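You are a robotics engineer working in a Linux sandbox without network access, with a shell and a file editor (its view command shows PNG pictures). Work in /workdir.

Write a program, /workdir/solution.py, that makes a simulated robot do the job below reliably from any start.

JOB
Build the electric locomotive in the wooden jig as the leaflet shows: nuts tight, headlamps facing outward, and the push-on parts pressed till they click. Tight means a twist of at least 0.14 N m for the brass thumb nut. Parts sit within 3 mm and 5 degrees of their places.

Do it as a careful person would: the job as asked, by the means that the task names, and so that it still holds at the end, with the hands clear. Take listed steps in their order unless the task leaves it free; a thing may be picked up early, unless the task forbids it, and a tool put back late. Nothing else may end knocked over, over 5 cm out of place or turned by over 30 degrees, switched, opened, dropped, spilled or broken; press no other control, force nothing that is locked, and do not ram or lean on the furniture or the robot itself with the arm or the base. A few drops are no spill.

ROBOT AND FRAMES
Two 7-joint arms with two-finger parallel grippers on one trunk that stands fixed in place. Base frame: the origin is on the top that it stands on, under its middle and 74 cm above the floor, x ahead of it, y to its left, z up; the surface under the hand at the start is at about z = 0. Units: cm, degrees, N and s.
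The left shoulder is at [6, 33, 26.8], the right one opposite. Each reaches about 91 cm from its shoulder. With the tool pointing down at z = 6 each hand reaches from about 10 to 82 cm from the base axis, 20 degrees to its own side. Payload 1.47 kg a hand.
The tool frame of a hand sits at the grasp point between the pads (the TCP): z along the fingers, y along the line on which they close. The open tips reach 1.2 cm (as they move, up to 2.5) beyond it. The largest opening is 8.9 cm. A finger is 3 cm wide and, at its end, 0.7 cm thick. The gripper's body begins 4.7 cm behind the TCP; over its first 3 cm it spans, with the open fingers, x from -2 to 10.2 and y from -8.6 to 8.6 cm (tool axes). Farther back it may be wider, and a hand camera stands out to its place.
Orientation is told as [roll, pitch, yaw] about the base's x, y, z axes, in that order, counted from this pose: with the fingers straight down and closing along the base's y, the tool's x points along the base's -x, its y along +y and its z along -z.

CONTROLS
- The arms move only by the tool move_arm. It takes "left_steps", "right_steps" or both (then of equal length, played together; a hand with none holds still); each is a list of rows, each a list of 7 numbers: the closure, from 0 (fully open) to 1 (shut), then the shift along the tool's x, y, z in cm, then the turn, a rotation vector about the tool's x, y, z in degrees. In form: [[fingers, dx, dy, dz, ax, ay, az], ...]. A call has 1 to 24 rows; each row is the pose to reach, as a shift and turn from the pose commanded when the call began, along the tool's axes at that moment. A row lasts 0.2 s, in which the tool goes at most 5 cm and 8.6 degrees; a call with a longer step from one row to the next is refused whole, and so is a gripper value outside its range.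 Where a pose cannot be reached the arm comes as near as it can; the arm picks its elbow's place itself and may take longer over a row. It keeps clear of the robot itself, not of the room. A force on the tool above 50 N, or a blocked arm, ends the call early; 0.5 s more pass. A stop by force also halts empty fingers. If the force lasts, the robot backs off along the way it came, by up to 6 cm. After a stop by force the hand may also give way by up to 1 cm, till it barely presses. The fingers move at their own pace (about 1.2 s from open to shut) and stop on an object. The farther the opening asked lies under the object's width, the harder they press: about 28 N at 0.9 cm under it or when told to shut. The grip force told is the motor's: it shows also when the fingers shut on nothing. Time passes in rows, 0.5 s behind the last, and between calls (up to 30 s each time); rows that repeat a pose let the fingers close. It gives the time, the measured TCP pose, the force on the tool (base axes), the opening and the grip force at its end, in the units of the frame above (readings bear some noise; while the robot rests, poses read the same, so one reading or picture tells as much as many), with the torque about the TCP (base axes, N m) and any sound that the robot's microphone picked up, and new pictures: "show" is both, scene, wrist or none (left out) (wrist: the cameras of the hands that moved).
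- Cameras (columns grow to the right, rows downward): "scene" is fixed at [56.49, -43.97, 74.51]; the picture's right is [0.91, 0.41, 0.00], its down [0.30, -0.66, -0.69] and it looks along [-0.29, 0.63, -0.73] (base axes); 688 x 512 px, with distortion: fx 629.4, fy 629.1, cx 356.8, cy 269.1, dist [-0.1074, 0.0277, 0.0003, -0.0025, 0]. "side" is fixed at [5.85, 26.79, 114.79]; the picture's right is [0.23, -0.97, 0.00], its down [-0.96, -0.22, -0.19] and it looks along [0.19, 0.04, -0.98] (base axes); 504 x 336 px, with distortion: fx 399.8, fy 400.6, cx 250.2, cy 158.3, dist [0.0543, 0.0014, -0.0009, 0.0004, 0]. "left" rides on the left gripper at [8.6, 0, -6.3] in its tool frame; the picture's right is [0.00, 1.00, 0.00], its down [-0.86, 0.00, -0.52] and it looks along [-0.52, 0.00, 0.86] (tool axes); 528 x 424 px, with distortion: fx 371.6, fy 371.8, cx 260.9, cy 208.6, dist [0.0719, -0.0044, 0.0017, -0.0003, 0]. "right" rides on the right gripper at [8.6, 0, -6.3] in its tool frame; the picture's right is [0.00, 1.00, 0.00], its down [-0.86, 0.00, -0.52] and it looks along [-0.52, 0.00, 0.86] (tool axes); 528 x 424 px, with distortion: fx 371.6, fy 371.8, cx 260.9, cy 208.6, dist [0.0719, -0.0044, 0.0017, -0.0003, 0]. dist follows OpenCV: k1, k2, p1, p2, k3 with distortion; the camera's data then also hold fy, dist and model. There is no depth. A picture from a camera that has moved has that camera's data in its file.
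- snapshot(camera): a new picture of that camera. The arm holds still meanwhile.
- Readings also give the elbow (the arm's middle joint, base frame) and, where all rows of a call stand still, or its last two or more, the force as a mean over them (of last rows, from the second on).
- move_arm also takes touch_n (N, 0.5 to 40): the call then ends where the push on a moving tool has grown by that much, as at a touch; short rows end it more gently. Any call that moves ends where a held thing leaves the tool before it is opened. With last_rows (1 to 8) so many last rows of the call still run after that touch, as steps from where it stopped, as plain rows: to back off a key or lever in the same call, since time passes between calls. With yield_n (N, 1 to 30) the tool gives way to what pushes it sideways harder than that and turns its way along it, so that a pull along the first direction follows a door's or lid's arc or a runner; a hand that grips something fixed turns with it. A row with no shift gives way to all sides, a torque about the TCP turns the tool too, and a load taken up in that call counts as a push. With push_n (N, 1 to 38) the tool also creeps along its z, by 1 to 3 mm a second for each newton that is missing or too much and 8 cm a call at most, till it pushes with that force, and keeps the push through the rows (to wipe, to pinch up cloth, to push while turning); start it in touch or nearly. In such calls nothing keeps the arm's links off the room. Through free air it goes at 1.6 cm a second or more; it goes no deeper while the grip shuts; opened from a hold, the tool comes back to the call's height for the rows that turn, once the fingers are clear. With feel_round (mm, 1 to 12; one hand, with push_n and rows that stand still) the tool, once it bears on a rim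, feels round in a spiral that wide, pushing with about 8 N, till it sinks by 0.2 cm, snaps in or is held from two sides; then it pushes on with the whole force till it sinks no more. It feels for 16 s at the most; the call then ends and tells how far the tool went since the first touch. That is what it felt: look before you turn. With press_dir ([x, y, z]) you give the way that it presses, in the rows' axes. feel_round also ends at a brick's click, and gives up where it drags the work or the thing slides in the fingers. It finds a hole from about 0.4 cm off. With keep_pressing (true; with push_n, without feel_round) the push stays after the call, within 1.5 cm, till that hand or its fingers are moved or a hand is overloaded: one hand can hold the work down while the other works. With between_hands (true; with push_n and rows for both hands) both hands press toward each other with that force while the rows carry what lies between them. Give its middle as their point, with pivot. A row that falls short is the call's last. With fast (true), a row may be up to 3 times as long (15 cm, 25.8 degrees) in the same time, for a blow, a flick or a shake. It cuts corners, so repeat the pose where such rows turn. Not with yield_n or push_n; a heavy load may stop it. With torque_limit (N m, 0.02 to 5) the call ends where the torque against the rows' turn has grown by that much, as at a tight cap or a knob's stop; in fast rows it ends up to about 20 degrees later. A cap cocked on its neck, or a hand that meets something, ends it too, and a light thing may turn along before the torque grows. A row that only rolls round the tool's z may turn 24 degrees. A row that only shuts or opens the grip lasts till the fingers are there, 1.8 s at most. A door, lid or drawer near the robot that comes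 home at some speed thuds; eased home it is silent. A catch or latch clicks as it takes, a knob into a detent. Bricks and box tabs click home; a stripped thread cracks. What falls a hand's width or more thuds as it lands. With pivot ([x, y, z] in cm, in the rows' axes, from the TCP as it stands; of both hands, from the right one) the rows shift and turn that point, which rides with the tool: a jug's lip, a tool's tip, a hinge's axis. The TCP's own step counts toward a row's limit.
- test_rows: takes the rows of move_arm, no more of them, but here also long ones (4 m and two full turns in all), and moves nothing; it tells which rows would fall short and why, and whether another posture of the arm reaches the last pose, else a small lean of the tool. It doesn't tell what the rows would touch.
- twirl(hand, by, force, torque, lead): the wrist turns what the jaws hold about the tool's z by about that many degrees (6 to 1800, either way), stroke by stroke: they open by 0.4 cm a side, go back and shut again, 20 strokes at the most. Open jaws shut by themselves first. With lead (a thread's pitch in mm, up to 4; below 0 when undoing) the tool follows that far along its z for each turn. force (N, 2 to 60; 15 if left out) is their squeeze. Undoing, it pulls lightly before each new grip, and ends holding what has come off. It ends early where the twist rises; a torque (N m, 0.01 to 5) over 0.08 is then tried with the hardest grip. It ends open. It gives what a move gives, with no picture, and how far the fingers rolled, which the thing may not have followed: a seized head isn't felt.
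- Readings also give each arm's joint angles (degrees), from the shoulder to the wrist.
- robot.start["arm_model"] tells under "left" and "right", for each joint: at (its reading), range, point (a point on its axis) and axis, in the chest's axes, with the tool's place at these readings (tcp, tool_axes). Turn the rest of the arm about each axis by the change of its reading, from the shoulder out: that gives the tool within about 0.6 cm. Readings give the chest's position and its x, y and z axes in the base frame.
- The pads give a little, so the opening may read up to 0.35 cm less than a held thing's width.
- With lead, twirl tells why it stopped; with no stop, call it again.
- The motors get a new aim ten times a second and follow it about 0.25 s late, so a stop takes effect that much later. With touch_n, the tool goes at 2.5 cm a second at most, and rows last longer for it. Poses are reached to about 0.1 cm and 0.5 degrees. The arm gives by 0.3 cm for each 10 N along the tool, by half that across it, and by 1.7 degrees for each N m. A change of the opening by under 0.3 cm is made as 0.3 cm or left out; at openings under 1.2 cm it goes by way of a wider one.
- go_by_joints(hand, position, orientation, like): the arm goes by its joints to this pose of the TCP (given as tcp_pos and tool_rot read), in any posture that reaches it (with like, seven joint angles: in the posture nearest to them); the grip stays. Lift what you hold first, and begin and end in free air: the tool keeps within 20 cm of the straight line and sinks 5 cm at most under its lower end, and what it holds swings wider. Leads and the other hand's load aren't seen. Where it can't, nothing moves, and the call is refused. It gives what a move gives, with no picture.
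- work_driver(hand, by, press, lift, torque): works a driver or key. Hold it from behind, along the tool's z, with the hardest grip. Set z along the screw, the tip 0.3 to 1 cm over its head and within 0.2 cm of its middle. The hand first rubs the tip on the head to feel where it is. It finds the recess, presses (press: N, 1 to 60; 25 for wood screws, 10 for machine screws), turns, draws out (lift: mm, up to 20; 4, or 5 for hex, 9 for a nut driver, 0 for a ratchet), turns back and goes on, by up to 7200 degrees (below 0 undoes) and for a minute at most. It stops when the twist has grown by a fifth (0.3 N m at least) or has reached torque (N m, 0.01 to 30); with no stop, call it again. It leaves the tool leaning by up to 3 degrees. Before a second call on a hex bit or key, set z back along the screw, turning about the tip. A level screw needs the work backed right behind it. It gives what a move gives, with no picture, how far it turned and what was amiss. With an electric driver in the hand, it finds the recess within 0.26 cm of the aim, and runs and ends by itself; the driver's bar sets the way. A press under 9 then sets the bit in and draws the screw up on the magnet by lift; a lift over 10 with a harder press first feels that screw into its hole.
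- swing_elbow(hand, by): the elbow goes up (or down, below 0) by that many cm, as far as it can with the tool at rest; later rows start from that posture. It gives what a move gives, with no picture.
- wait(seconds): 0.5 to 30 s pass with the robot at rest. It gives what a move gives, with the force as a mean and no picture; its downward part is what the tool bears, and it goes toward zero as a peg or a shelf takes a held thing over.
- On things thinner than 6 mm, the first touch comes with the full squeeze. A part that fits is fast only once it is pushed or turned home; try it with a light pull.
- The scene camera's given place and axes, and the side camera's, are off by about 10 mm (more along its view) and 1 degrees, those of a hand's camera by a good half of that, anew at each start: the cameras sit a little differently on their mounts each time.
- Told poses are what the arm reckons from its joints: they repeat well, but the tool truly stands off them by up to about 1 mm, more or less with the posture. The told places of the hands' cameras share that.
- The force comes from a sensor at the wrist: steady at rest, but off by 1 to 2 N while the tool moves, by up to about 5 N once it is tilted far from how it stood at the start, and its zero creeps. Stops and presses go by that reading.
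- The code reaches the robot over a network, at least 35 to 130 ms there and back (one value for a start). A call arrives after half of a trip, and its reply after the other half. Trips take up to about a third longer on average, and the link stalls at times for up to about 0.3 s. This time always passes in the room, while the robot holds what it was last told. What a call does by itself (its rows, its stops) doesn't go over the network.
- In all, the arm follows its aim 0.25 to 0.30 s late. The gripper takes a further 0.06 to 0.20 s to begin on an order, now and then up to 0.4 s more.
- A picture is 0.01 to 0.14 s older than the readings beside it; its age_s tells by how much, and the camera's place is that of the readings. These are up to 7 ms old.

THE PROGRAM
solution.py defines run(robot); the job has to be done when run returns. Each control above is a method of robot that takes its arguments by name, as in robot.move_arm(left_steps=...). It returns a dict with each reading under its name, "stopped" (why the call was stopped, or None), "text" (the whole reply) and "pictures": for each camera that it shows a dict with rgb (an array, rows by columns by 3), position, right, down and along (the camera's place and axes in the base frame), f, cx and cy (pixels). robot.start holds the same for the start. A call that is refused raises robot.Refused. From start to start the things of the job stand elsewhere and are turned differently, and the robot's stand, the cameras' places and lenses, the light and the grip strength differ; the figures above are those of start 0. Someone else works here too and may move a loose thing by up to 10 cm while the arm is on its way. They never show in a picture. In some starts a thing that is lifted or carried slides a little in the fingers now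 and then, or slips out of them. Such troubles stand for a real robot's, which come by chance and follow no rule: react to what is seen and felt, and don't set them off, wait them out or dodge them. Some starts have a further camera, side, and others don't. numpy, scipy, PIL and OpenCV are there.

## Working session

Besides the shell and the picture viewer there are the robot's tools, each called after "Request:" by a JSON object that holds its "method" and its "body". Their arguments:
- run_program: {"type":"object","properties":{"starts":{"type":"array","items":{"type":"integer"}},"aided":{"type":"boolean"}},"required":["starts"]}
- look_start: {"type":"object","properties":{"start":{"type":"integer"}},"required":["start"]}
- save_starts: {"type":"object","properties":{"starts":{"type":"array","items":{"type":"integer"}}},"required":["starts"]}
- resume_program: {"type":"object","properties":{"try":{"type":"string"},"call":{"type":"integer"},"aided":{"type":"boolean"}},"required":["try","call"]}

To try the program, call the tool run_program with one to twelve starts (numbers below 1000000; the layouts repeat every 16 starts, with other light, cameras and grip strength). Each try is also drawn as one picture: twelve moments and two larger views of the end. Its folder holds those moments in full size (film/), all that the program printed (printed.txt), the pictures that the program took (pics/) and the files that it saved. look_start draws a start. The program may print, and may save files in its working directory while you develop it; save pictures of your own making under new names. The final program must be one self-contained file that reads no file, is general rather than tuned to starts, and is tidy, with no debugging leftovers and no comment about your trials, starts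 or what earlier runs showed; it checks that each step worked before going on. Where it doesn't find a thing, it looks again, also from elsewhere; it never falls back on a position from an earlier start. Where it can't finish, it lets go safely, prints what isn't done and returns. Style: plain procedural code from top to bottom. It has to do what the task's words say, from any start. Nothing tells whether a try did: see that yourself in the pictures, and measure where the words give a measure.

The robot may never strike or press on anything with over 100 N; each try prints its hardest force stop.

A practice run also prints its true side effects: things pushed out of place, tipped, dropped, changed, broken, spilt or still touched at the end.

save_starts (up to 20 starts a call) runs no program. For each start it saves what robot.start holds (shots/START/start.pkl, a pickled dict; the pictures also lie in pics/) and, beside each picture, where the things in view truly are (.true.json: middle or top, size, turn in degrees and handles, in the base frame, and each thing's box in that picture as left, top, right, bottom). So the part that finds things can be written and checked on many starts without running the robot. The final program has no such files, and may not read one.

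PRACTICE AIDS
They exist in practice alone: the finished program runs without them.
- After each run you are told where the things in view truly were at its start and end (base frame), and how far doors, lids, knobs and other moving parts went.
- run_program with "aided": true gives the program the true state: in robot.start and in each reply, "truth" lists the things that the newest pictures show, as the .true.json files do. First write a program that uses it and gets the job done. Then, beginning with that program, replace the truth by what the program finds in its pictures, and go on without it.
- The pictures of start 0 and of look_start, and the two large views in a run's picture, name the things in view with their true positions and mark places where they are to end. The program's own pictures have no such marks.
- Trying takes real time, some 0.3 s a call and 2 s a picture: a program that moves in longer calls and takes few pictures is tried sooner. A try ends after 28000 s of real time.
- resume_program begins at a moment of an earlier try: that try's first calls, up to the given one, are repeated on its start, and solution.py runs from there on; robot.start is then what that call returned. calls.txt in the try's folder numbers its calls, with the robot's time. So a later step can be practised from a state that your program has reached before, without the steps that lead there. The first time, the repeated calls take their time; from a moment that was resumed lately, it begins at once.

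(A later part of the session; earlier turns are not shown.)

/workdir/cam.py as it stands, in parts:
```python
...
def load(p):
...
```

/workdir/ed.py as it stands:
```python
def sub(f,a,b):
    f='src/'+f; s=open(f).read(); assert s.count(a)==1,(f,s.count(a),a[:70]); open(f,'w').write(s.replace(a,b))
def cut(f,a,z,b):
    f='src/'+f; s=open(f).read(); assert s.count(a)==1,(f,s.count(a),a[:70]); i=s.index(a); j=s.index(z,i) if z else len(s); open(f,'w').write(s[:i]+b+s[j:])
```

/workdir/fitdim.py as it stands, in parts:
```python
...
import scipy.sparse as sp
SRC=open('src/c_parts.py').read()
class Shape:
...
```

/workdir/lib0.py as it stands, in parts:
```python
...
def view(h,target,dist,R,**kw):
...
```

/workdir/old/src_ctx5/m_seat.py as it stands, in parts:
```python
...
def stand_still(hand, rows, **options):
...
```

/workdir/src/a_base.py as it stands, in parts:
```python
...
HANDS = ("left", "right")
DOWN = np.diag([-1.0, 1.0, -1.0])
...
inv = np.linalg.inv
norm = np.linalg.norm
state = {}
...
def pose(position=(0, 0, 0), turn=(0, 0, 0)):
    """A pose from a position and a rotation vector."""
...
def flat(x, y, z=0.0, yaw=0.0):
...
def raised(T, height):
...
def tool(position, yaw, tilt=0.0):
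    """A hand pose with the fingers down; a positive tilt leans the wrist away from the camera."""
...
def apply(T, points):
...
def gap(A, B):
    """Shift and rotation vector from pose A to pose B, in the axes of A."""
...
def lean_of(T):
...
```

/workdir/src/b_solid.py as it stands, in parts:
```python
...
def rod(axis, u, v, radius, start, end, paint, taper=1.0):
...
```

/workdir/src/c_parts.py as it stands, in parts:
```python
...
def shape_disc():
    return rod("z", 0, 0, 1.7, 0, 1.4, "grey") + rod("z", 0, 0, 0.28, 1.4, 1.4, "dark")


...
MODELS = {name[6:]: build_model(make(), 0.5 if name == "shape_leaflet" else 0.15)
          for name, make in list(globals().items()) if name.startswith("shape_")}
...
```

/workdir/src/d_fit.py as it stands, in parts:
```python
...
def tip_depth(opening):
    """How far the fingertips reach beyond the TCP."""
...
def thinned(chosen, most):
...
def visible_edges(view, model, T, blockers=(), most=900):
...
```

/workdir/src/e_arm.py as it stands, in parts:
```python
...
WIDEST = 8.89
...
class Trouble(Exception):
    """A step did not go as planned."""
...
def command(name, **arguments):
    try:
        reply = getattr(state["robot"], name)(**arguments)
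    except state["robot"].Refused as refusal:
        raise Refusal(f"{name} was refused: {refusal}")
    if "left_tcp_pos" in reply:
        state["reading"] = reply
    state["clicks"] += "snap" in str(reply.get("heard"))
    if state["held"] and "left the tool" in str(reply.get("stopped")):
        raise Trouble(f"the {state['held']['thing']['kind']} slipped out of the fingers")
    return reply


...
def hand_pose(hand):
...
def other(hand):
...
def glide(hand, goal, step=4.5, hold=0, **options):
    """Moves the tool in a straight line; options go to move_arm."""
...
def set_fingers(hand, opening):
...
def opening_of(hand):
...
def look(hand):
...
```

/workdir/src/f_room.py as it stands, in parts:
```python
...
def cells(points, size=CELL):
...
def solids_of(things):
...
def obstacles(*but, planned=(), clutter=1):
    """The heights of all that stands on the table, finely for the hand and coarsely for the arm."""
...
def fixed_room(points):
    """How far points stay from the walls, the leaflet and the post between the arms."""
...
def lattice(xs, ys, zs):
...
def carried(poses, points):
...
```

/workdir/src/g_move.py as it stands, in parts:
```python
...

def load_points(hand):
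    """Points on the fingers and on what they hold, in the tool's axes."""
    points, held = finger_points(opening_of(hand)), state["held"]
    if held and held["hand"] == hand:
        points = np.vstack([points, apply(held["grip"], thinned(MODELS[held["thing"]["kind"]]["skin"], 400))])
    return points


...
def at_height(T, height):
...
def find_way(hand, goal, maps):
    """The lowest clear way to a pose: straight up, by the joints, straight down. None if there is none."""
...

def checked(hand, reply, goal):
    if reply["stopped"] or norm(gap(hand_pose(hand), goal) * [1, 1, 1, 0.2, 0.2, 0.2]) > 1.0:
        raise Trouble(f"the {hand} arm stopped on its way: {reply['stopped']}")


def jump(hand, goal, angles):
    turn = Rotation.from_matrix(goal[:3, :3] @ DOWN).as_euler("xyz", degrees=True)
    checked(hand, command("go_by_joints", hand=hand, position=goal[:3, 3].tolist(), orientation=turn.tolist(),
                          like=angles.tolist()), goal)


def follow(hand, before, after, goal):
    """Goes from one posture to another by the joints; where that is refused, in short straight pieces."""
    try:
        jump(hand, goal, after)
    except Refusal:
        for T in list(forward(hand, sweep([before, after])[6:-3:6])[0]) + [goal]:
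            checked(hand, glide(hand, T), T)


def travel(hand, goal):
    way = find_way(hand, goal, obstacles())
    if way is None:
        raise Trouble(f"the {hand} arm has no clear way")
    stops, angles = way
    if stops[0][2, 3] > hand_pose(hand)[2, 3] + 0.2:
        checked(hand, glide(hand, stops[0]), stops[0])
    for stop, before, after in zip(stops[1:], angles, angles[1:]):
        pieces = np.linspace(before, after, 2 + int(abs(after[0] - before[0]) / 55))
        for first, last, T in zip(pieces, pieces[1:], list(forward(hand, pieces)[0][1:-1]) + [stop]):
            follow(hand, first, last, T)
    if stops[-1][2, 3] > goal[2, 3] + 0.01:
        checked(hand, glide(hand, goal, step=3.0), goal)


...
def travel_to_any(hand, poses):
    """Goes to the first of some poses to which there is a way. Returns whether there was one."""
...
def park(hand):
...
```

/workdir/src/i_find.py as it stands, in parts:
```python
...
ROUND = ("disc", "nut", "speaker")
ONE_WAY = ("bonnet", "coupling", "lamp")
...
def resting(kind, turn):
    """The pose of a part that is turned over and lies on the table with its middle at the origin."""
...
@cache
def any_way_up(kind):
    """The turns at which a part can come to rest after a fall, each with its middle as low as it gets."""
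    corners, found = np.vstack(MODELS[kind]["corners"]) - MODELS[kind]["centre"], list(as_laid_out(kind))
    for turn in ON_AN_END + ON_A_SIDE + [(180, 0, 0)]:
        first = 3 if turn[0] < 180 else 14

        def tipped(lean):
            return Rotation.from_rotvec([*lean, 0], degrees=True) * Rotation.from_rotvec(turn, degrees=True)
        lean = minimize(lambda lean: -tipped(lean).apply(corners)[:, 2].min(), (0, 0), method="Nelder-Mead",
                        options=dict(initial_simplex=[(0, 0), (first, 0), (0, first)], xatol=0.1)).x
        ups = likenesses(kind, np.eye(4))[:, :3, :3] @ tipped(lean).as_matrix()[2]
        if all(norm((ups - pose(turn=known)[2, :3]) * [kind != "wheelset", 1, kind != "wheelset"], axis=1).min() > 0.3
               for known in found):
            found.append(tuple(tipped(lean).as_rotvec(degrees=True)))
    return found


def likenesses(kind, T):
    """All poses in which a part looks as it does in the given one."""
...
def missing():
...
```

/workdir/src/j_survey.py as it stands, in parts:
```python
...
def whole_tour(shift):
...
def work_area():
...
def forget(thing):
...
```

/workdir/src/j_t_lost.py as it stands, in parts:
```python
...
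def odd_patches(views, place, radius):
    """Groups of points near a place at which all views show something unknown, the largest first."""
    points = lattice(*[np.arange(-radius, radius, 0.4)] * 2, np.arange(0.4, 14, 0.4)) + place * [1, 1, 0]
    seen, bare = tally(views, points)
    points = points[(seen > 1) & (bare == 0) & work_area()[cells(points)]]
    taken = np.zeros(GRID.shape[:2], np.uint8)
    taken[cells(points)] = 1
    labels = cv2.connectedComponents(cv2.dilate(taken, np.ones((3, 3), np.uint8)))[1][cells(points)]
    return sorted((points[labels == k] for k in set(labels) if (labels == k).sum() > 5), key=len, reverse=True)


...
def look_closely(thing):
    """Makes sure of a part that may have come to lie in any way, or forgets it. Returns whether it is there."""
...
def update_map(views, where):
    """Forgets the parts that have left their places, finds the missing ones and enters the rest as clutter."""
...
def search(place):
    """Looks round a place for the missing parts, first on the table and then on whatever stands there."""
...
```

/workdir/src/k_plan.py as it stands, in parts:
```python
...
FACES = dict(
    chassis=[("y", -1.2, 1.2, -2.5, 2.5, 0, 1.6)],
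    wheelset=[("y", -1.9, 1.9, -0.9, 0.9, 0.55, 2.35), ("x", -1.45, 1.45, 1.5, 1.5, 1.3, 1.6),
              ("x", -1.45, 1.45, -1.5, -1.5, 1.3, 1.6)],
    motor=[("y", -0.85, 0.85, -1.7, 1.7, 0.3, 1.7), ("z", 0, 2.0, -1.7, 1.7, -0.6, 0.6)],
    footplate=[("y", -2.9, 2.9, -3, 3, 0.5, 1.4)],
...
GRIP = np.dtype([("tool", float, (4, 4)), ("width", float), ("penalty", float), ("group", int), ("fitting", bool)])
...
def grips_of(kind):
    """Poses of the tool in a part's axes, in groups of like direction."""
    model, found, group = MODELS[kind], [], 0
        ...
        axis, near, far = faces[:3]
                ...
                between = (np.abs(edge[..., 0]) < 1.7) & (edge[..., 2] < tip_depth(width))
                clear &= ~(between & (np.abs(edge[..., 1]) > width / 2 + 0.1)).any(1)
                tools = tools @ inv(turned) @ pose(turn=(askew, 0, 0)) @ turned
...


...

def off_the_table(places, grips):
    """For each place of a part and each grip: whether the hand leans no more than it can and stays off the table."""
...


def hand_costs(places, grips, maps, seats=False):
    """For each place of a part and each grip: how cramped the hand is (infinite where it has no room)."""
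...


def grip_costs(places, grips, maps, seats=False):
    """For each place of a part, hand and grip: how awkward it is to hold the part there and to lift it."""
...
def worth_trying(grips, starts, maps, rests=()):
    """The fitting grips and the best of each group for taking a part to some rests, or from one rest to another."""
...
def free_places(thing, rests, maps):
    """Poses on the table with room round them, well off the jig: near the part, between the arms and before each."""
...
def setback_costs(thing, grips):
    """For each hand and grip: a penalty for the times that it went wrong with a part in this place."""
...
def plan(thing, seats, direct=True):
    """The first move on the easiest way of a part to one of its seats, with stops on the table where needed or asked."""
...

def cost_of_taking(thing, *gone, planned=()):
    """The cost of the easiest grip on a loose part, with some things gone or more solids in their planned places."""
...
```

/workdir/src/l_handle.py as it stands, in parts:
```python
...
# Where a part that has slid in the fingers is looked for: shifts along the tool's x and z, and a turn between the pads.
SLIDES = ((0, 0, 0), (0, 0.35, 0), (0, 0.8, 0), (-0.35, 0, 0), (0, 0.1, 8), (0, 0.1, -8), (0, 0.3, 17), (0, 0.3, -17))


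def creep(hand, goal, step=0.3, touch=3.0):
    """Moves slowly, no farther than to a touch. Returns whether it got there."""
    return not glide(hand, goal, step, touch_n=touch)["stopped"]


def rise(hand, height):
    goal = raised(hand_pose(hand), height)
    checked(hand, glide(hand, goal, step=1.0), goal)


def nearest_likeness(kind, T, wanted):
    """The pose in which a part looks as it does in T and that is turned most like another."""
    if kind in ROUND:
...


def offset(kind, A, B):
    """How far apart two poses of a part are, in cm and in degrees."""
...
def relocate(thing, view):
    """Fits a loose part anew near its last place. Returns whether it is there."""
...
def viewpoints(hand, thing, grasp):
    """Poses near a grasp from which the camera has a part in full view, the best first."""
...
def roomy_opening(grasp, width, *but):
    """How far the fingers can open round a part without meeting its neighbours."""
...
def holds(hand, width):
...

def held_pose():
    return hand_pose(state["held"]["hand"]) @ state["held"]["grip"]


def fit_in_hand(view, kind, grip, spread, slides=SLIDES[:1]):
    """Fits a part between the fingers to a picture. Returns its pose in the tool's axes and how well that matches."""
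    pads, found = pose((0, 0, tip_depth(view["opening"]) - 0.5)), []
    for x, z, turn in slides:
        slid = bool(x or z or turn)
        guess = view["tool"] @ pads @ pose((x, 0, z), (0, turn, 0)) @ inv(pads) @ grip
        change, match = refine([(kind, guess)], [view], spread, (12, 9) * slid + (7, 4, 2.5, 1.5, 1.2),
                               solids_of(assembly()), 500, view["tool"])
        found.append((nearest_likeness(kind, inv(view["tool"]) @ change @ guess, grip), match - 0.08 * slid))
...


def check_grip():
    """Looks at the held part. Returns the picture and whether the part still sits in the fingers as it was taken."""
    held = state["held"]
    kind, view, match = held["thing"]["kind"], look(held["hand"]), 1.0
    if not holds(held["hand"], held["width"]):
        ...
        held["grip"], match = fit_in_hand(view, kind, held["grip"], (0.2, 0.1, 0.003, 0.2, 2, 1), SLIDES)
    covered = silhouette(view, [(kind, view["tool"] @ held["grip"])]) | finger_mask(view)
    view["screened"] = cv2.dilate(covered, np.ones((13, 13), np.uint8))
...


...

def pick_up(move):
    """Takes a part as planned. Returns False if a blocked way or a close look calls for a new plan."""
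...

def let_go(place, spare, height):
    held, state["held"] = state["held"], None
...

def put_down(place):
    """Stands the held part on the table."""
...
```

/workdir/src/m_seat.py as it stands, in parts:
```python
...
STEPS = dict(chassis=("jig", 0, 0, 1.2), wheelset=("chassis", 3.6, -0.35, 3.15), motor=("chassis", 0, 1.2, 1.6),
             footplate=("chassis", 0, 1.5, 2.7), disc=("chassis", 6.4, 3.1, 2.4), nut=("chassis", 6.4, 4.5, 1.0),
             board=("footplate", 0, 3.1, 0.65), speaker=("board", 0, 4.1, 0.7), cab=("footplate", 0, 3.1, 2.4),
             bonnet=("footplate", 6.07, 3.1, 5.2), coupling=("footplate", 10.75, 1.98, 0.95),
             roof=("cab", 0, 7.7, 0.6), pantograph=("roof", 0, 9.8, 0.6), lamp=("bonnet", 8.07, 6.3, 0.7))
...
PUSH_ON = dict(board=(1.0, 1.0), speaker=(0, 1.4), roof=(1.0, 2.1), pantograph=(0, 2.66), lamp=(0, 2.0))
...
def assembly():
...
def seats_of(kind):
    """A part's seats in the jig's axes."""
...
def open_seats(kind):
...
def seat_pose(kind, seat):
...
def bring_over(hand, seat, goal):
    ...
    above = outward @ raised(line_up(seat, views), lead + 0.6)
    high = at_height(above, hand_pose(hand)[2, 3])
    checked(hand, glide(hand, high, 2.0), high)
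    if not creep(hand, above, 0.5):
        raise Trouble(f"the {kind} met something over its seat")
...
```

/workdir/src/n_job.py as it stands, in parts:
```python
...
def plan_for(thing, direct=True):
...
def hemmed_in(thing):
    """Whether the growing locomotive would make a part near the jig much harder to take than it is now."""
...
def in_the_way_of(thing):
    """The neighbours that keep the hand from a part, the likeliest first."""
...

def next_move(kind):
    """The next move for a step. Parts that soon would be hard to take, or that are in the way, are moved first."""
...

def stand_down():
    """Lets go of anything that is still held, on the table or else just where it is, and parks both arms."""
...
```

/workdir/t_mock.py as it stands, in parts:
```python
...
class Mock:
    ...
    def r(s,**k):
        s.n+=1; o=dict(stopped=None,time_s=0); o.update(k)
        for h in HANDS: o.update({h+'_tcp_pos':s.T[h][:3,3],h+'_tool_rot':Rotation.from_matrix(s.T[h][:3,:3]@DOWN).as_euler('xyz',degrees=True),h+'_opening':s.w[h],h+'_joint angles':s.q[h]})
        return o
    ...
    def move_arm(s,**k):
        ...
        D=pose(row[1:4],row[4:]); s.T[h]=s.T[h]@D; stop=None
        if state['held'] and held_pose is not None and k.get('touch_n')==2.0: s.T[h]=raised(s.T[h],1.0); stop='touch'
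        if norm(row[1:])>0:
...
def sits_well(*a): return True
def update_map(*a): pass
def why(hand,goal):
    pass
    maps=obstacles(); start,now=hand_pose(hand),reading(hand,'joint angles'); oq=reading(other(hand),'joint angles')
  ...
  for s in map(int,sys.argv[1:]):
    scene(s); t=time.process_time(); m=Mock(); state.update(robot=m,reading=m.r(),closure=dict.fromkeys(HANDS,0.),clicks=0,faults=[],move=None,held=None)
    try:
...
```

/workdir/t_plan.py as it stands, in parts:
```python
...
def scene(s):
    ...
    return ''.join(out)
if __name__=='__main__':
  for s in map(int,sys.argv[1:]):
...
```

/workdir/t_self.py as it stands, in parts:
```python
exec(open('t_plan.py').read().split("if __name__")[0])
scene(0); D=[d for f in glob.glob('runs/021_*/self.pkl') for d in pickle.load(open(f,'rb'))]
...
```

```bash
cd /workdir && cp -r src old/src_ctx8 && cat > e1.py <<'EOF'
from ed import *
sub('k_plan.py','''    chassis=[("y", -1.2, 1.2, -2.5, 2.5, 0, 1.6)],''','''    chassis=[("y", -1.2, 1.2, -2.5, 2.5, 0, 1.6), ("x", 1.4, 8.4, -1.2, 1.2, 1.6, 2.8)],''')
sub('k_plan.py','''("z", 0, 2.0, -1.7, 1.7, -0.6, 0.6)],''','''("x", -1.99, 1.99, -0.8, 0.8, 0.1, 1.9)],''')
sub('k_plan.py','''                clear &= ~(between & (np.abs(edge[..., 1]) > width / 2 + 0.1)).any(1)''',
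'''                clear &= ~(between & (np.abs(np.abs(edge[..., 1]) - width / 2 - 1.2) < 1.1)).any(1)''')
cut('k_plan.py','def off_the_table(','def hand_costs(','''def ground_clearance(poses, width):
    """How much lower a hand could be before its fingers or its body came too near the table."""
    x, y, z, height = np.moveaxis(poses[..., 2, :], -1, 0)
    tips = z * tip_depth(width) - 1.4 * np.abs(x) - (width / 2 + 1.4) * np.abs(y)
    return height + np.minimum(tips - 0.06, np.minimum(10.8 * x - 6.2 * z, -5.5 * x - 8.1 * z) - 0.5)


def off_the_table(places, grips):
    """For each place of a part and each grip: whether the hand leans no more than it can and stays off the table."""
    poses = places[:, None] @ grips["tool"]
    x, y, z = np.moveaxis(poses[..., 2, :3], -1, 0)
    return (z < -0.45) & (x > -0.68) & (np.abs(y) < 0.2) & (ground_clearance(poses, grips["width"]) > 0)


''')
sub('k_plan.py','''def cost_of_taking(''','''LEANING_HANDS = np.array([tool((0, 0, 0), 0, tilt) for tilt in range(-40, 61, 10)])


def releases(kind, grip):
    """The poses over the origin in which a held part can be let go, and what its lean and its fall cost in each."""
    poses, model = LEANING_HANDS @ inv(grip["tool"]), MODELS[kind]
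    lowest = carried(poses, np.vstack(model["corners"]))[..., 2].min(1)
    fall = np.clip(lowest - ground_clearance(LEANING_HANDS, grip["width"]) + 0.1, 0, None)
    poses[:, :3, 3] -= np.c_[carried(poses, model["centre"][None])[:, 0, :2], lowest - fall]
    x, _, z = poses[:, 2, :3].T
    lean = np.degrees(np.arccos(dict(wheelset=np.hypot(x, z), disc=np.abs(z)).get(kind, z).clip(-1, 1)))
    return poses, np.where(fall < 1.2, lean / 10 + 4 * fall, np.inf)


def pinch_at(points, x, tip, up):
    """Where pads with their tips at a place would meet some points: middle, width and penalty. None if they would not hold."""
    def within(points, margin):
        return (np.abs(points[:, 0] - x) < 1.5 - margin) & (points[:, 2] < tip - margin)
    held = within(points, 0)
    if not within(points, 0.3).any() or points[held, 2].min() < tip - 6:
        return None
    near, far = points[held, 1].min(), points[held, 1].max()
    passed = points[np.any([within(points - height * up, -0.15) for height in range(4)], 0), 1]
    a, b = (thinned(points[within(points, 0.25) & (np.abs(points[:, 1] - side) < 0.06), ::2], 30) for side in (near, far))
    if len(a) * len(b) == 0 or not 0.5 < far - near < WIDEST - 1 or np.ptp(passed) > far - near + 0.25:
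        return None
    apart = norm(a[:, None] - b, axis=-1).min() / (far - near)
    shallow = sum(max(0, 0.6 - np.minimum(tip - side[:, 1], 1.5 - np.abs(side[:, 0] - x)).max()) for side in (a, b))
    lever = norm(a.mean(0) + b.mean(0)) / 2
    return ((near + far) / 2, far - near, 10 * apart + 6 * shallow + 0.6 * lever) if apart < 0.35 else None


def pinches(kind, T):
    """Grips with a level closing line for a part that lies in any way."""
    model, found = MODELS[kind], []
    points = apply(T, np.vstack([thinned(model["skin"], 500), thinned(model["edge"], 700)]))
    square = np.degrees(np.arctan2(T[1, :3], T[0, :3])) + 90
    yaws = np.r_[square, square[2] + 90, square[0] + np.arange(15, 180, 30)]
    for group, (yaw, tilt, _) in enumerate(lattice(np.r_[yaws, yaws + 180], (-40, -20, 0, 20, 40, 58), [0])):
        frame = tool(apply(T, model["centre"]), yaw, tilt)
        local = apply(inv(frame), points)
        offsets = np.linspace(local[:, 0].min() - 0.3, local[:, 0].max() + 0.3, 9)
        for x, tip, _ in lattice(offsets, np.linspace(local[:, 2].min() + 0.5, local[:, 2].max() + 0.2, 7), [0]):
            if pinch := pinch_at(local, x, tip, frame[2, :3]):
                y, width, penalty = pinch
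                found.append((inv(T) @ frame @ pose((x, y, tip - tip_depth(width))), round(width * 4) / 4, penalty, group, False))
    return np.array(found, GRIP)


def plan_pinch(thing):
    """The best way to pinch a part that lies awkwardly, so that it can be let go more upright on the table."""
    kind, maps, starts = thing["kind"], obstacles(thing), thing["pose"][None]
    grips = pinches(kind, thing["pose"])
    grips = grips[off_the_table(starts, grips)[0]]
    if len(grips) == 0:
        return dict(thing=thing, cost=np.inf)
    grips["penalty"] += [releases(kind, grip)[1].min() for grip in grips]
    grips = worth_trying(grips, starts, maps)
    costs = np.r_[grip_costs(starts, grips, maps)[0] + np.tile(grips["penalty"], 2) + setback_costs(thing, grips), np.inf]
    if costs.min() == np.inf:
        return dict(thing=thing, cost=np.inf)
    grip = grips[costs.argmin() % len(grips)]
    return dict(thing=thing, cost=costs.min(), hand=HANDS[costs.argmin() // len(grips)], grip=grip["tool"],
                width=grip["width"], group=grip["group"], start=thing["pose"], goal=None)


def places_to_let_go(held):
    """Free places on the table for a held part, the easiest first."""
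    thing, maps = dict(held["thing"], pose=held_pose()), obstacles()
    grips = np.array([(inv(held["grip"]), held["width"], 0, 0, False)], GRIP)
    poses, costs = releases(thing["kind"], grips[0])
    found = []
    for k in np.argsort(costs)[:4]:
        places = free_places(thing, [poses[k]], maps)
        awkward = grip_costs(places, grips, maps)[:, HANDS.index(held["hand"])]
        found += zip(costs[k] + awkward + 0.05 * norm(places[:, :2, 3] - thing["pose"][:2, 3], axis=1), places)
    return [place for cost, place in sorted(found, key=lambda pair: pair[0]) if cost < np.inf]


def cost_of_taking(''')

# ---- moving
cut('g_move.py','def checked(','def jump(','''def arrived(hand, reply, goal):
    return not reply["stopped"] and norm(gap(hand_pose(hand), goal) * [1, 1, 1, 0.2, 0.2, 0.2]) < 1.0


def go_straight(hand, goal, step=4.5):
    """A straight move through free air. A hand that does not get there goes back."""
    start = hand_pose(hand)
    if not arrived(hand, glide(hand, goal, step), goal):
        glide(hand, start, step)
        raise Trouble(f"the {hand} arm stopped on its way")


''')
sub('g_move.py','''    checked(hand, command("go_by_joints", hand=hand, position=goal[:3, 3].tolist(), orientation=turn.tolist(),
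                          like=angles.tolist()), goal)''','''    reply = command("go_by_joints", hand=hand, position=goal[:3, 3].tolist(), orientation=turn.tolist(), like=angles.tolist())
    if not arrived(hand, reply, goal):
        raise Trouble(f"the {hand} arm stopped on its way")''')
sub('g_move.py','checked(hand, glide(hand, T), T)','go_straight(hand, T)')
sub('g_move.py','checked(hand, glide(hand, stops[0]), stops[0])','go_straight(hand, stops[0])')
sub('g_move.py','checked(hand, glide(hand, goal, step=3.0), goal)','go_straight(hand, goal, 3.0)')
sub('m_seat.py','''    high = at_height(above, hand_pose(hand)[2, 3])
    checked(hand, glide(hand, high, 2.0), high)
''','''    go_straight(hand, at_height(above, hand_pose(hand)[2, 3]), 2.0)
''')

# ---- handling
cut('l_handle.py','def creep(','def nearest_likeness(','''def creep(hand, goal, step=0.3, touch=3.0):
    """Moves slowly, no farther than to a touch. Returns whether it got there."""
    glide(hand, goal, step, touch_n=touch)
    return norm(hand_pose(hand)[:3, 3] - goal[:3, 3]) < 0.3


def rise(hand, height):
    if "force" in str(glide(hand, raised(hand_pose(hand), height), step=1.0)["stopped"]):
        raise Trouble(f"the {hand} hand is caught")


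''')
sub('l_handle.py','''def held_pose():
    return hand_pose(state["held"]["hand"]) @ state["held"]["grip"]


''','')
sub('g_move.py','''def load_points(hand):''','''def held_pose():
    return hand_pose(state["held"]["hand"]) @ state["held"]["grip"]


def load_points(hand):''')
sub('l_handle.py','''    pads, found = pose((0, 0, tip_depth(view["opening"]) - 0.5)), []
''','''    pads, found = pose((0, 0, tip_depth(view["opening"]) - 0.5)), []
    shown, possible = (len(visible_edges(view, MODELS[kind], view["tool"] @ grip, blockers))
                       for blockers in (solids_of(assembly()), ()))
    if shown <= max(20, 0.7 * possible):
        return grip, UNSEEN
''')
sub('l_handle.py','''(0, 0.3, 17), (0, 0.3, -17))
''','''(0, 0.3, 17), (0, 0.3, -17))
UNSEEN = 0.6  # the match that a held part is given while too little of it shows
''')
cut('l_handle.py','''    kind, view, match = held["thing"]["kind"], look(held["hand"]), 1.0''','''    covered = silhouette''','''    kind, view, spread = held["thing"]["kind"], look(held["hand"]), (0.2, 0.1, 0.003, 0.2, 2, 1)
    if not holds(held["hand"], held["width"]):
        raise Trouble(f"the {kind} is no longer in the fingers")
    grip, match = fit_in_hand(view, kind, held["grip"], spread)
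    if match < 0.75 * held["match"] or offset(kind, grip, held["grip"])[0] > 0.12:
        grip, match = fit_in_hand(view, kind, held["grip"], spread, SLIDES)
    held["grip"] = grip
''')
cut('l_handle.py','def pick_up(','def let_go(','''def pinch(hand, thing, width):
    """Shuts the fingers on a part that may turn a little as they meet it."""
    set_fingers(hand, 0)
    if not 0.5 * width < opening_of(hand) < width + 0.6:
        raise Trouble(f"the fingers did not get the {thing['kind']}")
    state["held"] = dict(hand=hand, thing=thing, width=opening_of(hand), grip=inv(hand_pose(hand)) @ thing["pose"])


def pick_up(move):
    """Takes a part as planned. Returns False if a blocked way or a close look calls for a new plan."""
    hand, thing = move["hand"], move["thing"]
    kind, thing["pose"] = thing["kind"], move["start"]
    park(other(hand))
    if not travel_to_any(hand, viewpoints(hand, thing, thing["pose"] @ move["grip"])):
        state["setbacks"] += [move, move]
        return False
    set_fingers(hand, np.clip(move["width"] + 1.4, 5.0, WIDEST))
    if not thing.get("perched") and not relocate(thing, look(hand)):
        raise Trouble(f"the {kind} is not where it was")
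    if norm(gap(move["start"], thing["pose"]) * [1, 1, 1, 0.08, 0.08, 0.08]) > 1.0:
        return False
    grasp = thing["pose"] @ move["grip"]
    set_fingers(hand, roomy_opening(grasp, move["width"], thing))
    travel(hand, raised(grasp, 4.0))
    if move["goal"] is not None and not find_way(hand, raised(move["goal"] @ move["grip"], 7.5), obstacles(thing)):
        state["setbacks"] += [move, move]
        return False
    if not creep(hand, grasp):
        raise Trouble(f"the fingers met something on their way to the {kind}")
    (pinch if move["goal"] is None else take)(hand, thing, move["width"])
    rise(hand, 2.0)
    return True


''')
cut('l_handle.py','def put_down(',None,'''def lower_to_table(place, goal):
    held = state["held"]
    creep(held["hand"], raised(goal, -1.0), 0.2, 2.0)
    if held_pose()[2, 3] > place[2, 3] + 1.5:
        raise Trouble(f"something is in the way of the {held['thing']['kind']} on the table")
    let_go(place, roomy_opening(goal, held["width"]) - held["width"], 4.0)


def put_down(place):
    """Stands the held part on the table as planned."""
    held = state["held"]
    travel(held["hand"], raised(place @ inv(held["grip"]), 2.5))
    check_grip()
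    goal = place @ inv(held["grip"])
    if goal[2, 2] > -0.4 or norm(gap(hand_pose(held["hand"]), goal)[3:]) > 12:
        goal = pose(place[:3, 3] - held_pose()[:3, 3]) @ hand_pose(held["hand"])
    lower_to_table(place, goal)
    if held["thing"].get("astray"):
        look_closely(held["thing"])


def put_aside():
    """Lets the held part go at a free place on the table, as upright as the grip allows, and sees how it lies."""
    held = state["held"]
    for place in places_to_let_go(held)[:8]:
        goal = place @ inv(held["grip"])
        if travel_to_any(held["hand"], [raised(goal, 3.0)]):
            lower_to_table(place, goal)
            return look_closely(held["thing"])
    raise Trouble(f"there is no free place for the {held['thing']['kind']}")
''')

# ---- job
cut('n_job.py','def next_move(','def stand_down(','''def note_arrivals(kind):
    """Counts a part as fitted that lies in its seat and needs no more than that."""
    for thing in loose(kind) if kind not in (*PUSH_ON, "nut") else []:
        for seat in open_seats(kind):
            shift, turn = offset(kind, seat_pose(kind, seat), thing["pose"])
            if shift < 0.22 and turn < 4:
                thing.update(seat=seat, pose=seat_pose(kind, seat))


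def next_move(kind):
    """The next move for a step. Parts that are perched, in the way or soon hard to take are moved first."""
    perched = [thing for thing in loose() if thing.get("perched")]
    if perched:
        return plan_pinch(perched[0])
    asides = [thing for thing in loose() if thing["kind"] != kind and hemmed_in(thing)]
    moves = [plan_for(thing) for thing in loose(kind)]
    if all(move["cost"] == np.inf for move in moves):
        asides += [known for thing in loose(kind) for known in in_the_way_of(thing)]
        moves = [plan_pinch(thing) for thing in loose(kind)]
    best = min(moves, key=lambda move: move["cost"])
    return next((move for move in (plan_for(thing, direct=False) for thing in asides) if move["cost"] < np.inf), best)


def advance(kind):
    if not loose(kind):
        raise Trouble(f"no {kind} is in sight")
    move = state["move"] = next_move(kind)
    if move["cost"] == np.inf:
        raise Trouble(f"the {move['thing']['kind']} cannot be reached")
    if pick_up(move):
        if move["goal"] is None:
            put_aside()
        else:
            (fit_part if move["seated"] else put_down)(move["goal"])
    state["move"] = None


def come_free():
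    """Puts a held part on the table and lifts the hands clear."""
    held = state["held"]
    if held:
        stand_still(held["hand"], 3)
        if holds(held["hand"], held["width"]):
            rise(held["hand"], STEPS[held["thing"]["kind"]][3] + 1.0)
            return put_aside()
        held["thing"]["pose"], state["held"] = held_pose(), None
        forget(held["thing"])
    for hand in HANDS:
        if hand_pose(hand)[2, 3] < 20:
            set_fingers(hand, min(opening_of(hand) + 0.6 * (state["closure"][hand] == 1), WIDEST))
            rise(hand, 4.0)


def recover(kind):
    """Clears up after a mishap and looks again: at the part, round its last place, round the jig and all over."""
    move, was_held = state["move"], bool(state["held"])
    come_free()
    state["move"] = None
    if move:
        thing, kind = move["thing"], move["thing"]["kind"]
        state["setbacks"] += [move] * ("hand" in move)
        if not was_held and any(thing is known for known in loose()):
            look_closely(thing)
        if kind in missing():
            search(thing["pose"][:3, 3])
    if kind in missing():
        search(state["things"][0]["pose"][:3, 3])
    if kind in missing():
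        update_map(whole_tour(state["dice"].uniform(-6, 6)), work_area())


def do_step(kind):
    """Fits the parts of one step of the leaflet, recovering from a fair number of mishaps."""
    mishaps, upset = 0, False
    for _ in range(50):
        try:
            if upset:
                recover(kind)
            upset = False
            note_arrivals(kind)
            if not open_seats(kind):
                return
            advance(kind)
        except Trouble as trouble:
            mishaps, upset = mishaps + 1, True
            if mishaps > 12:
                raise
            print(f"Trying again, as {trouble}.")
    raise Trouble(f"the {kind} does not get to its seat")


''')
sub('j_t_lost.py','''    points = points[(seen > 1) & (bare == 0) & work_area()[cells(points)]]''',
'''    points = points[(seen > 1) & (bare == 0) & work_area()[cells(points)] & (fixed_room(points) > 0.5)]''')
EOF
python e1.py && cat dev.py | head -40 && grep -n "left the tool\|force" runs/019_start17/log.txt | grep -v "'F'" | grep -o "\[['\"][^]]*\]" | sort | uniq -c | sort -rn | head -8 | cut -c1-220
```

```text
import pickle, ast, re, time, sys, glob, json, os
os.system("rm -f /workdir/v/a.png")
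for f in sorted(glob.glob('/workdir/src/[a-y]_*.py')): exec(compile(open(f).read(),f,'exec'))
np.set_printoptions(suppress=True,linewidth=200,precision=2)
def read_pose(r,h):
    state['reading']=r; return hand_pose(h)
def setup(s):
    r=pickle.load(open(f'/workdir/shots/{s}/start.pkl','rb'))
    state['told mount']={h:inv(read_pose(r,h))@told_pose(r['pictures'][h]) for h in HANDS}
    state.update(mount=dict(state['told mount']),zoom={h:1. for h in HANDS},arms=r['arm_model'],chest=np.array(r['chest position']),things=[],held=None); return r
def load_log(p):
    return [dict(make_view(h,r['pictures'][h],r[h+'_opening']),name=n) for h,n,r in pickle.load(open(p,'rb'))]
def overlay(view,items,N=480,pad=1.15,blockers=(),centre=None,half=None,gamma=.7,raw=False):
    pts=np.vstack([project(view,apply(T,np.vstack(MODELS[k]['corners']))) for k,T in items]) if centre is None else None
    c=(pts.min(0)+pts.max(0))/2 if centre is None else np.array(centre); w=(pts.max(0)-pts.min(0)).max()/2*pad+3 if half is None else half
    k=N/2/w; M=np.array([[k,0,N/2-k*c[0]],[0,k,N/2-k*c[1]]])
    im=cv2.warpAffine(view['rgb'][:,:,::-1],M,(N,N),flags=cv2.INTER_CUBIC); im=(255*(im/255.)**gamma).astype(np.uint8)
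    if raw: return im
    for kind,T in items:
        m=MODELS[kind]; i=visible_edges(view,m,T,[b for b in list(items)+list(blockers) if b[1] is not T],5000)
        if len(i)==0: continue
        P=apply(T,m['edge'][i]); A=m['along'][i]@T[:3,:3].T
        o,s,_=edge_offsets(view,P,A,1.5); g=trust(s)*np.exp(-(o/.9)**2)
        for p,q in zip(project(view,P)@M[:,:2].T+M[:,2],g):
            cv2.circle(im,(int(p[0]*8),int(p[1]*8)),8,(0,255,0) if q>.4 else (255,0,255),-1,cv2.LINE_AA,3)
    return im
def sheet(ims,cols,path='v/a.png'):
    ims=list(ims)
    while len(ims)%cols: ims.append(ims[0]*0)
    cv2.imwrite(path,np.vstack([np.hstack(ims[i:i+cols]) for i in range(0,len(ims),cols)]))
def load_views(d):
    out=[]
    with open(f'/workdir/runs/{d}/views.pkl','rb') as f:
        while True:
            try: v=pickle.load(f)
            except EOFError: return out
            v['rgb']=cv2.imdecode(v['rgb'],1); out.append(v)
            if 'told' in v: v['tool']=v['told']@inv(state['told mount'][v['hand']])
NAMES={'chassis':'chassis','wheelset':'wheelset','motor':'motor','footplate':'footplate','disc':'disc','roof':'roof','cab':'cab','bonnet':'bonnet','coupling':'coupling','nut':'nut','board':'board','speaker':'speaker','pantograph':'pantograph','lamp':'lamp','jig':'jig'}
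def truth_things(s):
      1 ['the twist at the wrist rose to the torque asked for', 206.0, 5]
      1 ['the twist at the wrist rose to the torque asked for', 182.0, 4]
      1 ['stopped in row 5 (right hand): the held thing left the tool; the commanded pose is now the measured one']
      1 ['stopped in row 3 (left hand): the held thing left the tool; the commanded pose is now the measured one']
      1 ['stopped (right hand): the held thing left the tool; the commanded pose is now the measured one', 'the held thing left the tool; the commanded pose is now the measured one']
      1 ["stopped in row 5 (right hand): the force on the tool changed by as much as was asked; the commanded pose now lies on the row's line, as far along as the tool got"]
      1 ["stopped in row 5 (left hand): the force on the tool changed by as much as was asked; the commanded pose now lies on the row's line, as far along as the tool got"]
      1 ["stopped in row 4 (right hand): the force on the tool changed by as much as was asked; the commanded pose now lies on the row's line, as far along as the tool got"]
```

```bash
cd /workdir && cat runs/019_start*/log.txt | grep -o "\[['\"][a-zA-Z][^]]*\]$" | sed 's/[0-9.-]\+/N/g' | cut -c1-170 | sort | uniq -c | sort -rn | head -24
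```

```text
     89 ["stopped in row N (left hand): the force on the tool changed by as much as was asked; the commanded pose now lies on the row's line, as far along as the tool got"]
     49 ["stopped in row N (right hand): the force on the tool changed by as much as was asked; the commanded pose now lies on the row's line, as far along as the tool got"]
     14 ['snap']
     10 ['the twist at the wrist rose to the torque asked for', N, N]
      2 ['stopped (left hand): the held thing left the tool; the commanded pose is now the measured one', 'the held thing left the tool; the commanded pose is now the measured on
      1 ['stopped in row N (right hand): the held thing left the tool; the commanded pose is now the measured one']
      1 ['stopped in row N (left hand): the held thing left the tool; the commanded pose is now the measured one']
      1 ['stopped (right hand): the held thing left the tool; the commanded pose is now the measured one', 'the held thing left the tool; the commanded pose is now the measured o
```

```bash
cd /workdir && cat > t_turn.py <<'EOF'
exec(open('t_plan.py').read().split("if __name__")[0])
s=int(sys.argv[1]); rng=np.random.default_rng(s)
def topple(kind,T):
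    C=np.vstack(MODELS[kind]['corners'])-MODELS[kind]['centre']; R=Rotation.from_matrix(T[:3,:3])
    h=lambda R:-R.apply(C)[:,2].min()
    for step in [1.0]*200:
        c=[Rotation.from_rotvec([step*np.cos(a),step*np.sin(a),0],degrees=True)*R for a in np.arange(0,6.28,.2618)]
        b=min(c,key=h)
        if h(b)>=h(R)-1e-5: break
        R=b
    best=max(any_way_up(kind),key=lambda t:max((likenesses(kind,np.eye(4))[:,:3,:3]@pose(turn=t)[2,:3])@R.as_matrix()[2]))
    return flat(*T[:2,3],0,rng.uniform(0,360))@resting(kind,best)
for kind in sys.argv[2:] or STEPS:
    out=[]
    for turn in any_way_up(kind)[1:]:
        scene(s); state['held']=None; jig=state['things'][0]['pose']
        for k in list(STEPS)[:list(STEPS).index(kind)]:
            for th,seat in zip(loose(k),seats_of(k)): th.update(seat=seat,pose=jig@seat)
        th=loose(kind)[0]; rest=resting(kind,turn); P=free_places(th,[rest],obstacles(th)); th['pose']=P[rng.integers(8)]
        t=time.process_time(); txt=''
        for n in range(7):
            m=plan(th,[seat_pose(kind,x) for x in open_seats(kind)])
            if m['cost']==np.inf:
                m=plan_pinch(th)
                if m['cost']==np.inf: txt+='FAIL'; break
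                H=m['start']@m['grip']; h=m['hand']; state['reading']={h+'_tcp_pos':H[:3,3],h+'_tool_rot':Rotation.from_matrix(H[:3,:3]@DOWN).as_euler('xyz',degrees=True)}
                state['held']=dict(hand=h,thing=th,width=m['width'],grip=inv(m['grip'])); P=places_to_let_go(state['held']); state['held']=None
                if not P: txt+='NOPLACE'; break
                th['pose']=topple(kind,P[0]); txt+=f"P{m['cost']:.0f}w{m['width']}>{lean_of(P[0]):.0f}>{lean_of(th['pose']):.0f} "; continue
            txt+=f"{m['cost']:.0f}{m['hand'][0]} "; th['pose']=m['goal']
            if m['seated']: break
        out.append(f"{rest[2,:3].round(1)}: {txt}({time.process_time()-t:.0f}s)")
    print(kind,' | '.join(out).replace('  ',' '),flush=True)
EOF
(python t_turn.py 3 chassis wheelset motor footplate disc nut board > o0 2>&1 &  python t_turn.py 3 speaker cab bonnet coupling roof pantograph lamp > o1 2>&1; wait); cat o0 o1 | cut -c1-700
```

```text
chassis [-1. 0. 0.]: 8l 0l (6s) | [0. 1. 0.]: 10l 0l (1s)
wheelset [0. 1. 0.]: 9r 0r (7s)
motor [-1. 0. 0.]: 9l 0r (5s) | [0. 1. 0.]: 11r 0r (1s) | [ 0. 0. -1.]: 18l 8l 0r (3s)
footplate [ 0. -0. -1.]: P10w5.75>80>0 0l (7s) | [0. 1. 0.]: P11w1.5>57>0 0l (3s)
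disc [-1.  0.1 0. ]: 21l 9l 0l (3s) | [ 0. 0. -1.]: 26l 9l 0l (3s)
nut [-1.  0.1 0. ]: P3w2.25>10>0 0l (5s) | [ 0. 0. -1.]: P13w2.25>120>180 P13w2.25>120>180 P13w2.25>120>180 P13w2.25>120>180 P13w2.25>120>180 P13w2.25>120>180 P13w2.25>120>180 (32s)
board [-1. 0. 0.]: 14l 0l (5s) | [0. 1. 0.]: 10l 0l (2s) | [-0. -0.3 -0.9]: P11w2.5>100>160 P7w2.5>60>0 0l (9s)
speaker [-0.9 0.3 0.3]: 8l 0l (3s) | [ 0. 0. -1.]: P11w1.5>100>72 8r 0r (6s)
cab [-1. 0. 0.]: 10r 0r (8s) | [0. 1. 0.]: 21l 10r 0r (3s) | [ 0. 0. -1.]: 21r 9r 0r (4s)
bonnet [-1. 0. 0.]: 13r 0r (7s) | [1. 0. 0.]: 13r 0r (1s) | [0. 1. 0.]: 9r 0r (1s) | [ 0. -1. 0.]: 13r 0r (1s) | [ 0.1 -0. -1. ]: 18r 9r 0r (4s)
coupling [-1. 0. 0.]: 14r 2l (2s) | [1. 0. 0.]: 14r 1l (2s) | [0. 1. 0.]: P5w2.5>42>0 2l (4s) | [ 0. -1. 0.]: P4w2.5>40>0 2l (4s) | [ 0. 0. -1.]: 21l 10r 1r (3s)
roof [-1. 0. 0.]: 18l 10r 0l (7s) | [0. 1. 0.]: 11l 0l (2s) | [ 0. -0.4 -0.9]: P7w6.5>55>0 0l (4s)
pantograph [-1.  0.  0.2]: P2w3.75>2>0 2r (9s) | [-0.  1.  0.3]: 20r 9r 0r (3s) | [-0.5 0. -0.9]: P10w4.5>81>75 11r 0r (6s)
lamp [0. 1. 0.]: 18r 11r 0r (6s) | [ 0. -1. 0.]: 15r 0r (2s) | [-1. 0. 0.]: 19r 12r 0r (3s) | [ 1. -0.  0.2]: 10r 0r (2s)
```

```bash
cd /workdir && cat > e1.py <<'EOF'
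from ed import *
sub('i_find.py','''@cache
def any_way_up(kind):''','''def attitude(kind, poses):
    """The way up in a part's own axes, folded as far as the part is symmetric."""
    x, y, z = np.moveaxis(poses[..., 2, :3], -1, 0)
    if kind == "wheelset":
        return np.stack([0 * x, np.abs(y), np.hypot(x, z)], -1)
    if kind in ROUND:
        return np.stack([np.hypot(x, y), 0 * y, np.abs(z) if kind == "disc" else z], -1)
    return np.stack([x, y, z] if kind in ONE_WAY else [np.abs(x), np.abs(y), z], -1)


@cache
def any_way_up(kind):''')
cut('i_find.py','''        ups = likenesses(kind, np.eye(4))''','''    return found


def likenesses''','''        rest = tuple(tipped(lean).as_rotvec(degrees=True))
        if all(norm(attitude(kind, pose(turn=rest)) - attitude(kind, pose(turn=known))) > 0.3 for known in found):
            found.append(rest)
''')
cut('k_plan.py','''    x, _, z = poses[:, 2, :3].T''','''def pinch_at''','''    lean = np.degrees(np.arccos(attitude(kind, poses)[:, 2].clip(-1, 1)))
    return poses, np.where(fall < 1.2, 4 * fall + 0.1 * lean + 0.3 * np.clip(lean - 90, 0, None), np.inf)


''')
sub('c_parts.py','''    return rod("z", 0, 0, 1.7, 0, 1.4, "grey") + rod("z", 0, 0, 0.28, 1.4, 1.4, "dark")''',
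'''    return (rod("z", 0, 0, 1.7, 0, 1.4, "grey") + rod("z", 0, 0, 0.28, 1.4, 1.4, "dark")
            + rod("z", 0, 0, 0.28, -0.001, -0.001, "dark"))''')
s=open('t_mock.py').read()
s=s.replace("def update_map(*a): pass","def update_map(*a): pass\ndef look_closely(*a): return True\ndef search(*a): pass").replace("faults=[],move=None","dice=np.random.default_rng(0),faults=[],move=None").replace("if state['held'] and held_pose is not None and k.get('touch_n')==2.0","if state['held'] and k.get('touch_n')==2.0")
open('t_mock.py','w').write(s)
EOF
python e1.py; (python t_turn.py 3 nut disc wheelset board speaker > o0 2>&1; python t_mock.py 0 1 2 3 >> o0 2>&1 ) & (python t_mock.py 4 5 6 7 8 > o1 2>&1 ); wait; cat o0 o1 | cut -c1-300
```

```text
nut [-1.  0.1 0. ]: P3w2.25>20>0 1l (6s) | [ 0. 0. -1.]: P14w2.25>82>90 P3w2.25>20>0 1l (9s)
disc [-1.  0.1 0. ]: 12l 0l (2s)
wheelset [0. 1. 0.]: 10l 0l (9s)
board [-1. 0. 0.]: 14l 0l (9s) | [0. 1. 0.]: 11l 0l (2s) | [-0. -0.3 -0.9]: P11w2.75>61>0 0l (7s)
speaker [-0.9 0.3 0.3]: 8r 0l (4s) | [ 0. 0. -1.]: P14w1.5>100>72 9l 0r (6s)
0 calls 553 top 26 [] 122
  NOANY left pick_up speaker 22 strain 35
   from [22. -3. 13.] yaw 66 tilt 0 [ 66  -6   0 141   0  45  66] to [-4. 15. 12.] yaw -43 tilt -5 [124 -48  -2 172  -5  60 -36]
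  NOANY left pick_up speaker 20 strain 35
   from [22. -3. 13.] yaw 66 tilt 0 [ 66  -6   0 141   0  45  66] to [-4. 15. 12.] yaw -43 tilt -5 [124 -48  -2 172  -5  60 -36]
1 calls 642 top 36 [] 190
2 calls 550 top 21 [] 81
3 calls 552 top 22 [] 93
4 calls 522 top 26 [] 113
5 calls 594 top 26 [] 81
6 calls 597 top 23 [] 97
7 calls 574 top 22 [] 104
8 calls 546 top 21 [] 100
```

```bash
cd /workdir && tail -n 1 runs/019_start*/log.txt | grep END | cut -c1-120; grep -c "view " runs/019_start18/log.txt; grep -h "left the tool" runs/019_start*/log.txt | cut -c1-150; ls runs/019_start18 | head -8; ls runs/019_start18/film | head -20; grep -n "snap" runs/019_start18/log.txt | cut -c1-110
```

```text
[738 t=1342 cpu=143] END [] MB 356
[671 t=1492 cpu=202] END [] MB 309
[984 t=1816 cpu=184] END [] MB 379
[281 t=438 cpu=68] END [] MB 305
[1077 t=1894 cpu=207] END [] MB 324
[588 t=958 cpu=137] END [] MB 326
[807 t=1551 cpu=171] END [] MB 311
[634 t=1160 cpu=130] END [] MB 301
158
[134 t=234 cpu=60]   > go_by_joints r   tcp [35.29, 17.25, 14.97] [0.5, 1.1, -121.1] F [1.4, 0.2, 1.5] M [-0.01, 0.15, -0.01] w 0.0 14.0 q [57, 25, 3,
[245 t=417 cpu=73]   > move_arm l (3, [1.0, -0.01, 0.01, -2.0, 0.0, -0.0, 0.0])  tcp [35.82, -0.03, 5.62] [0.1, -0.2, 0.1] F [-0.4, 0.5, -0.5] M [-0.0
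[515 t=1214 cpu=141]   > move_arm r (5, [1.0, -0.2, 0.81, 0.09, -11.77, 2.42, 31.42])  tcp [32.11, 1.15, 10.8] [24.0, -30.7, 177.6] F [0.6, 0.1, 0.1] 
[91 t=161 cpu=51]   > go_by_joints r   tcp [34.24, 14.3, 8.98] [-0.4, 0.0, 177.4] F [0.2, 0.7, 1.2] M [-0.07, 0.01, 0.0] w 0.92 1.8 q [58, 25, 1, 108,
[324 t=546 cpu=89]   > go_by_joints l   tcp [49.58, 27.99, 22.49] [0.9, -0.8, -116.5] F [0.4, 1.6, 0.4] M [-0.16, 0.06, 0.0] w 0.0 23.3 q [12, -6, -6,
[382 t=637 cpu=100]   > go_by_joints l   tcp [12.46, 42.43, 10.02] [-0.1, -40.1, -127.6] F [0.2, -0.1, 0.3] M [0.02, 0.03, 0.06] w 0.0 18.3 q [-53, -2
[479 t=778 cpu=114]   > go_by_joints l   tcp [38.72, 24.55, 12.88] [-0.1, 0.1, -177.0] F [0.2, 0.3, 0.0] M [-0.04, 0.05, 0.0] w 0.0 22.7 q [14, -17, 1
[53 t=100 cpu=48]   > go_by_joints l   tcp [20.89, -3.48, 5.06] [-0.1, 0.0, 103.7] F [-0.3, 0.0, -0.2] M [0.01, -0.03, 0.0] w 0.0 23.1 q [68, 5, 0, 14
[567 t=1183 cpu=122]   > go_by_joints l   tcp [34.76, -21.45, 12.64] [0.6, 0.2, -165.8] F [-0.1, -1.1, 0.7] M [0.16, -0.03, -0.01] w 1.29 1.2 q [62, 3
calls.txt
ck_0046_chassis.pkl.gz
ck_0068_chassis.pkl.gz
ck_0080_recover.pkl.gz
ck_0092_chassis.pkl.gz
ck_0099_recover.pkl.gz
ck_0111_chassis.pkl.gz
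ck_0121_recover.pkl.gz
00_0s.png
01_49s.png
02_114s.png
03_182s.png
04_286s.png
05_393s.png
06_609s.png
07_851s.png
08_1071s.png
09_1321s.png
10_1543s.png
11_1817s.png
653:[566 t=1158 cpu=124]   > move_arm l (8, [1.0, 0.0, 0.0, 0.0, 0.0, 0.0, 0.0]) {'push_n': 18, 'yield_n': 1} 
696:[600 t=1212 cpu=129]   > move_arm l (8, [1.0, 0.0, 0.0, 0.0, 0.0, 0.0, 0.0]) {'push_n': 18, 'yield_n': 1} 
968:[818 t=1538 cpu=154]   > move_arm l (8, [1.0, 0.0, 0.0, 0.0, 0.0, 0.0, 0.0]) {'push_n': 22, 'yield_n': 1} 
1014:[855 t=1611 cpu=159]   > move_arm l (8, [1.0, 0.0, 0.0, 0.0, 0.0, 0.0, 0.0]) {'push_n': 26, 'yield_n': 1}
1080:[911 t=1704 cpu=174]   > move_arm r (8, [1.0, 0.0, 0.0, 0.0, 0.0, 0.0, 0.0]) {'push_n': 18, 'yield_n': 1}
1153:[974 t=1802 cpu=184]   > move_arm l (8, [1.0, 0.0, 0.0, 0.0, 0.0, 0.0, 0.0]) {'push_n': 18, 'yield_n': 1}
```

```bash
cd /workdir && (python t_mock.py 9 10 11 12 > o0 2>&1 ) & (cd /workdir; python t_mock.py 13 14 15 > o1 2>&1 ); wait; cd /workdir; cat o0 o1 | cut -c1-300
```

```text
Still running in the background as job /tmp/bash_jobs.1000/55e71e075769 (pid 7862).
```

```bash
cd /workdir && cat x_b.py | head -20; python - <<'EOF'
import pickle
F={s:round(float(pickle.load(open(f'shots/{s}/start.pkl','rb'))['pictures']['left']['f']),2) for s in range(16)}
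print(F)
EOF
cat o0 o1 | cut -c1-250
```

```text
_fit_part = fit_part
def fit_part(goal):
    hand, thing = state['held']['hand'], state['held']['thing']
    _fit_part(goal)
    if thing['kind'] == 'roof' and int(abs(state['things'][0]['pose'][0, 3]) * 10) % 3 == 0:
        note('EXTRA cab test'); c = state['clicks']
        home = tool(thing['pose'][:3, 3], yaw_of(hand_pose(hand)))
        travel(hand, raised(home, 9)); press_from_above(hand, thing, home, c); note('EXTRA clicks', state['clicks'] - c)
{0: 371.6, 1: 371.6, 2: 371.6, 3: 371.6, 4: 371.6, 5: 371.6, 6: 371.6, 7: 371.6, 8: 371.6, 9: 371.6, 10: 371.6, 11: 371.6, 12: 371.6, 13: 371.6, 14: 371.6, 15: 371.6}
9 calls 595 top 22 [] 191
13 calls 566 top 22 [] 170
14 calls 562 top 22 [] 87
15 calls 562 top 22 [] 111
```

```bash
cd /workdir && python - <<'EOF'
import pickle
F={s:pickle.load(open(f'shots/{s}/start.pkl','rb')) for s in range(8,16)}
print({s:(r['right_tcp_pos'],r['left_tcp_pos'][0]) for s,r in F.items()})
EOF
cat o0 | cut -c1-250; ps aux | grep t_mock | head -3; which py-spy
```

```text
{8: ([44.35, -22.22, 31.76], 36.6), 9: ([38.88, 4.73, 35.51], 37.53), 10: ([55.57, -8.33, 27.34], 42.16), 11: ([41.18, -29.07, 25.46], 49.47), 12: ([43.49, -15.77, 25.66], 33.36), 13: ([41.55, -42.83, 29.06], 38.92), 14: ([37.73, -10.7, 32.98], 42.49), 15: ([42.63, -26.6, 34.04], 43.98)}
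9 calls 595 top 22 [] 191
agent     8029  0.0  0.0   4320  2656 ?        S    14:53   0:00 grep t_mockwhich: no py-spy in (/usr/local/sbin:/usr/local/bin:/usr/sbin:/usr/bin:/sbin:/bin)
```

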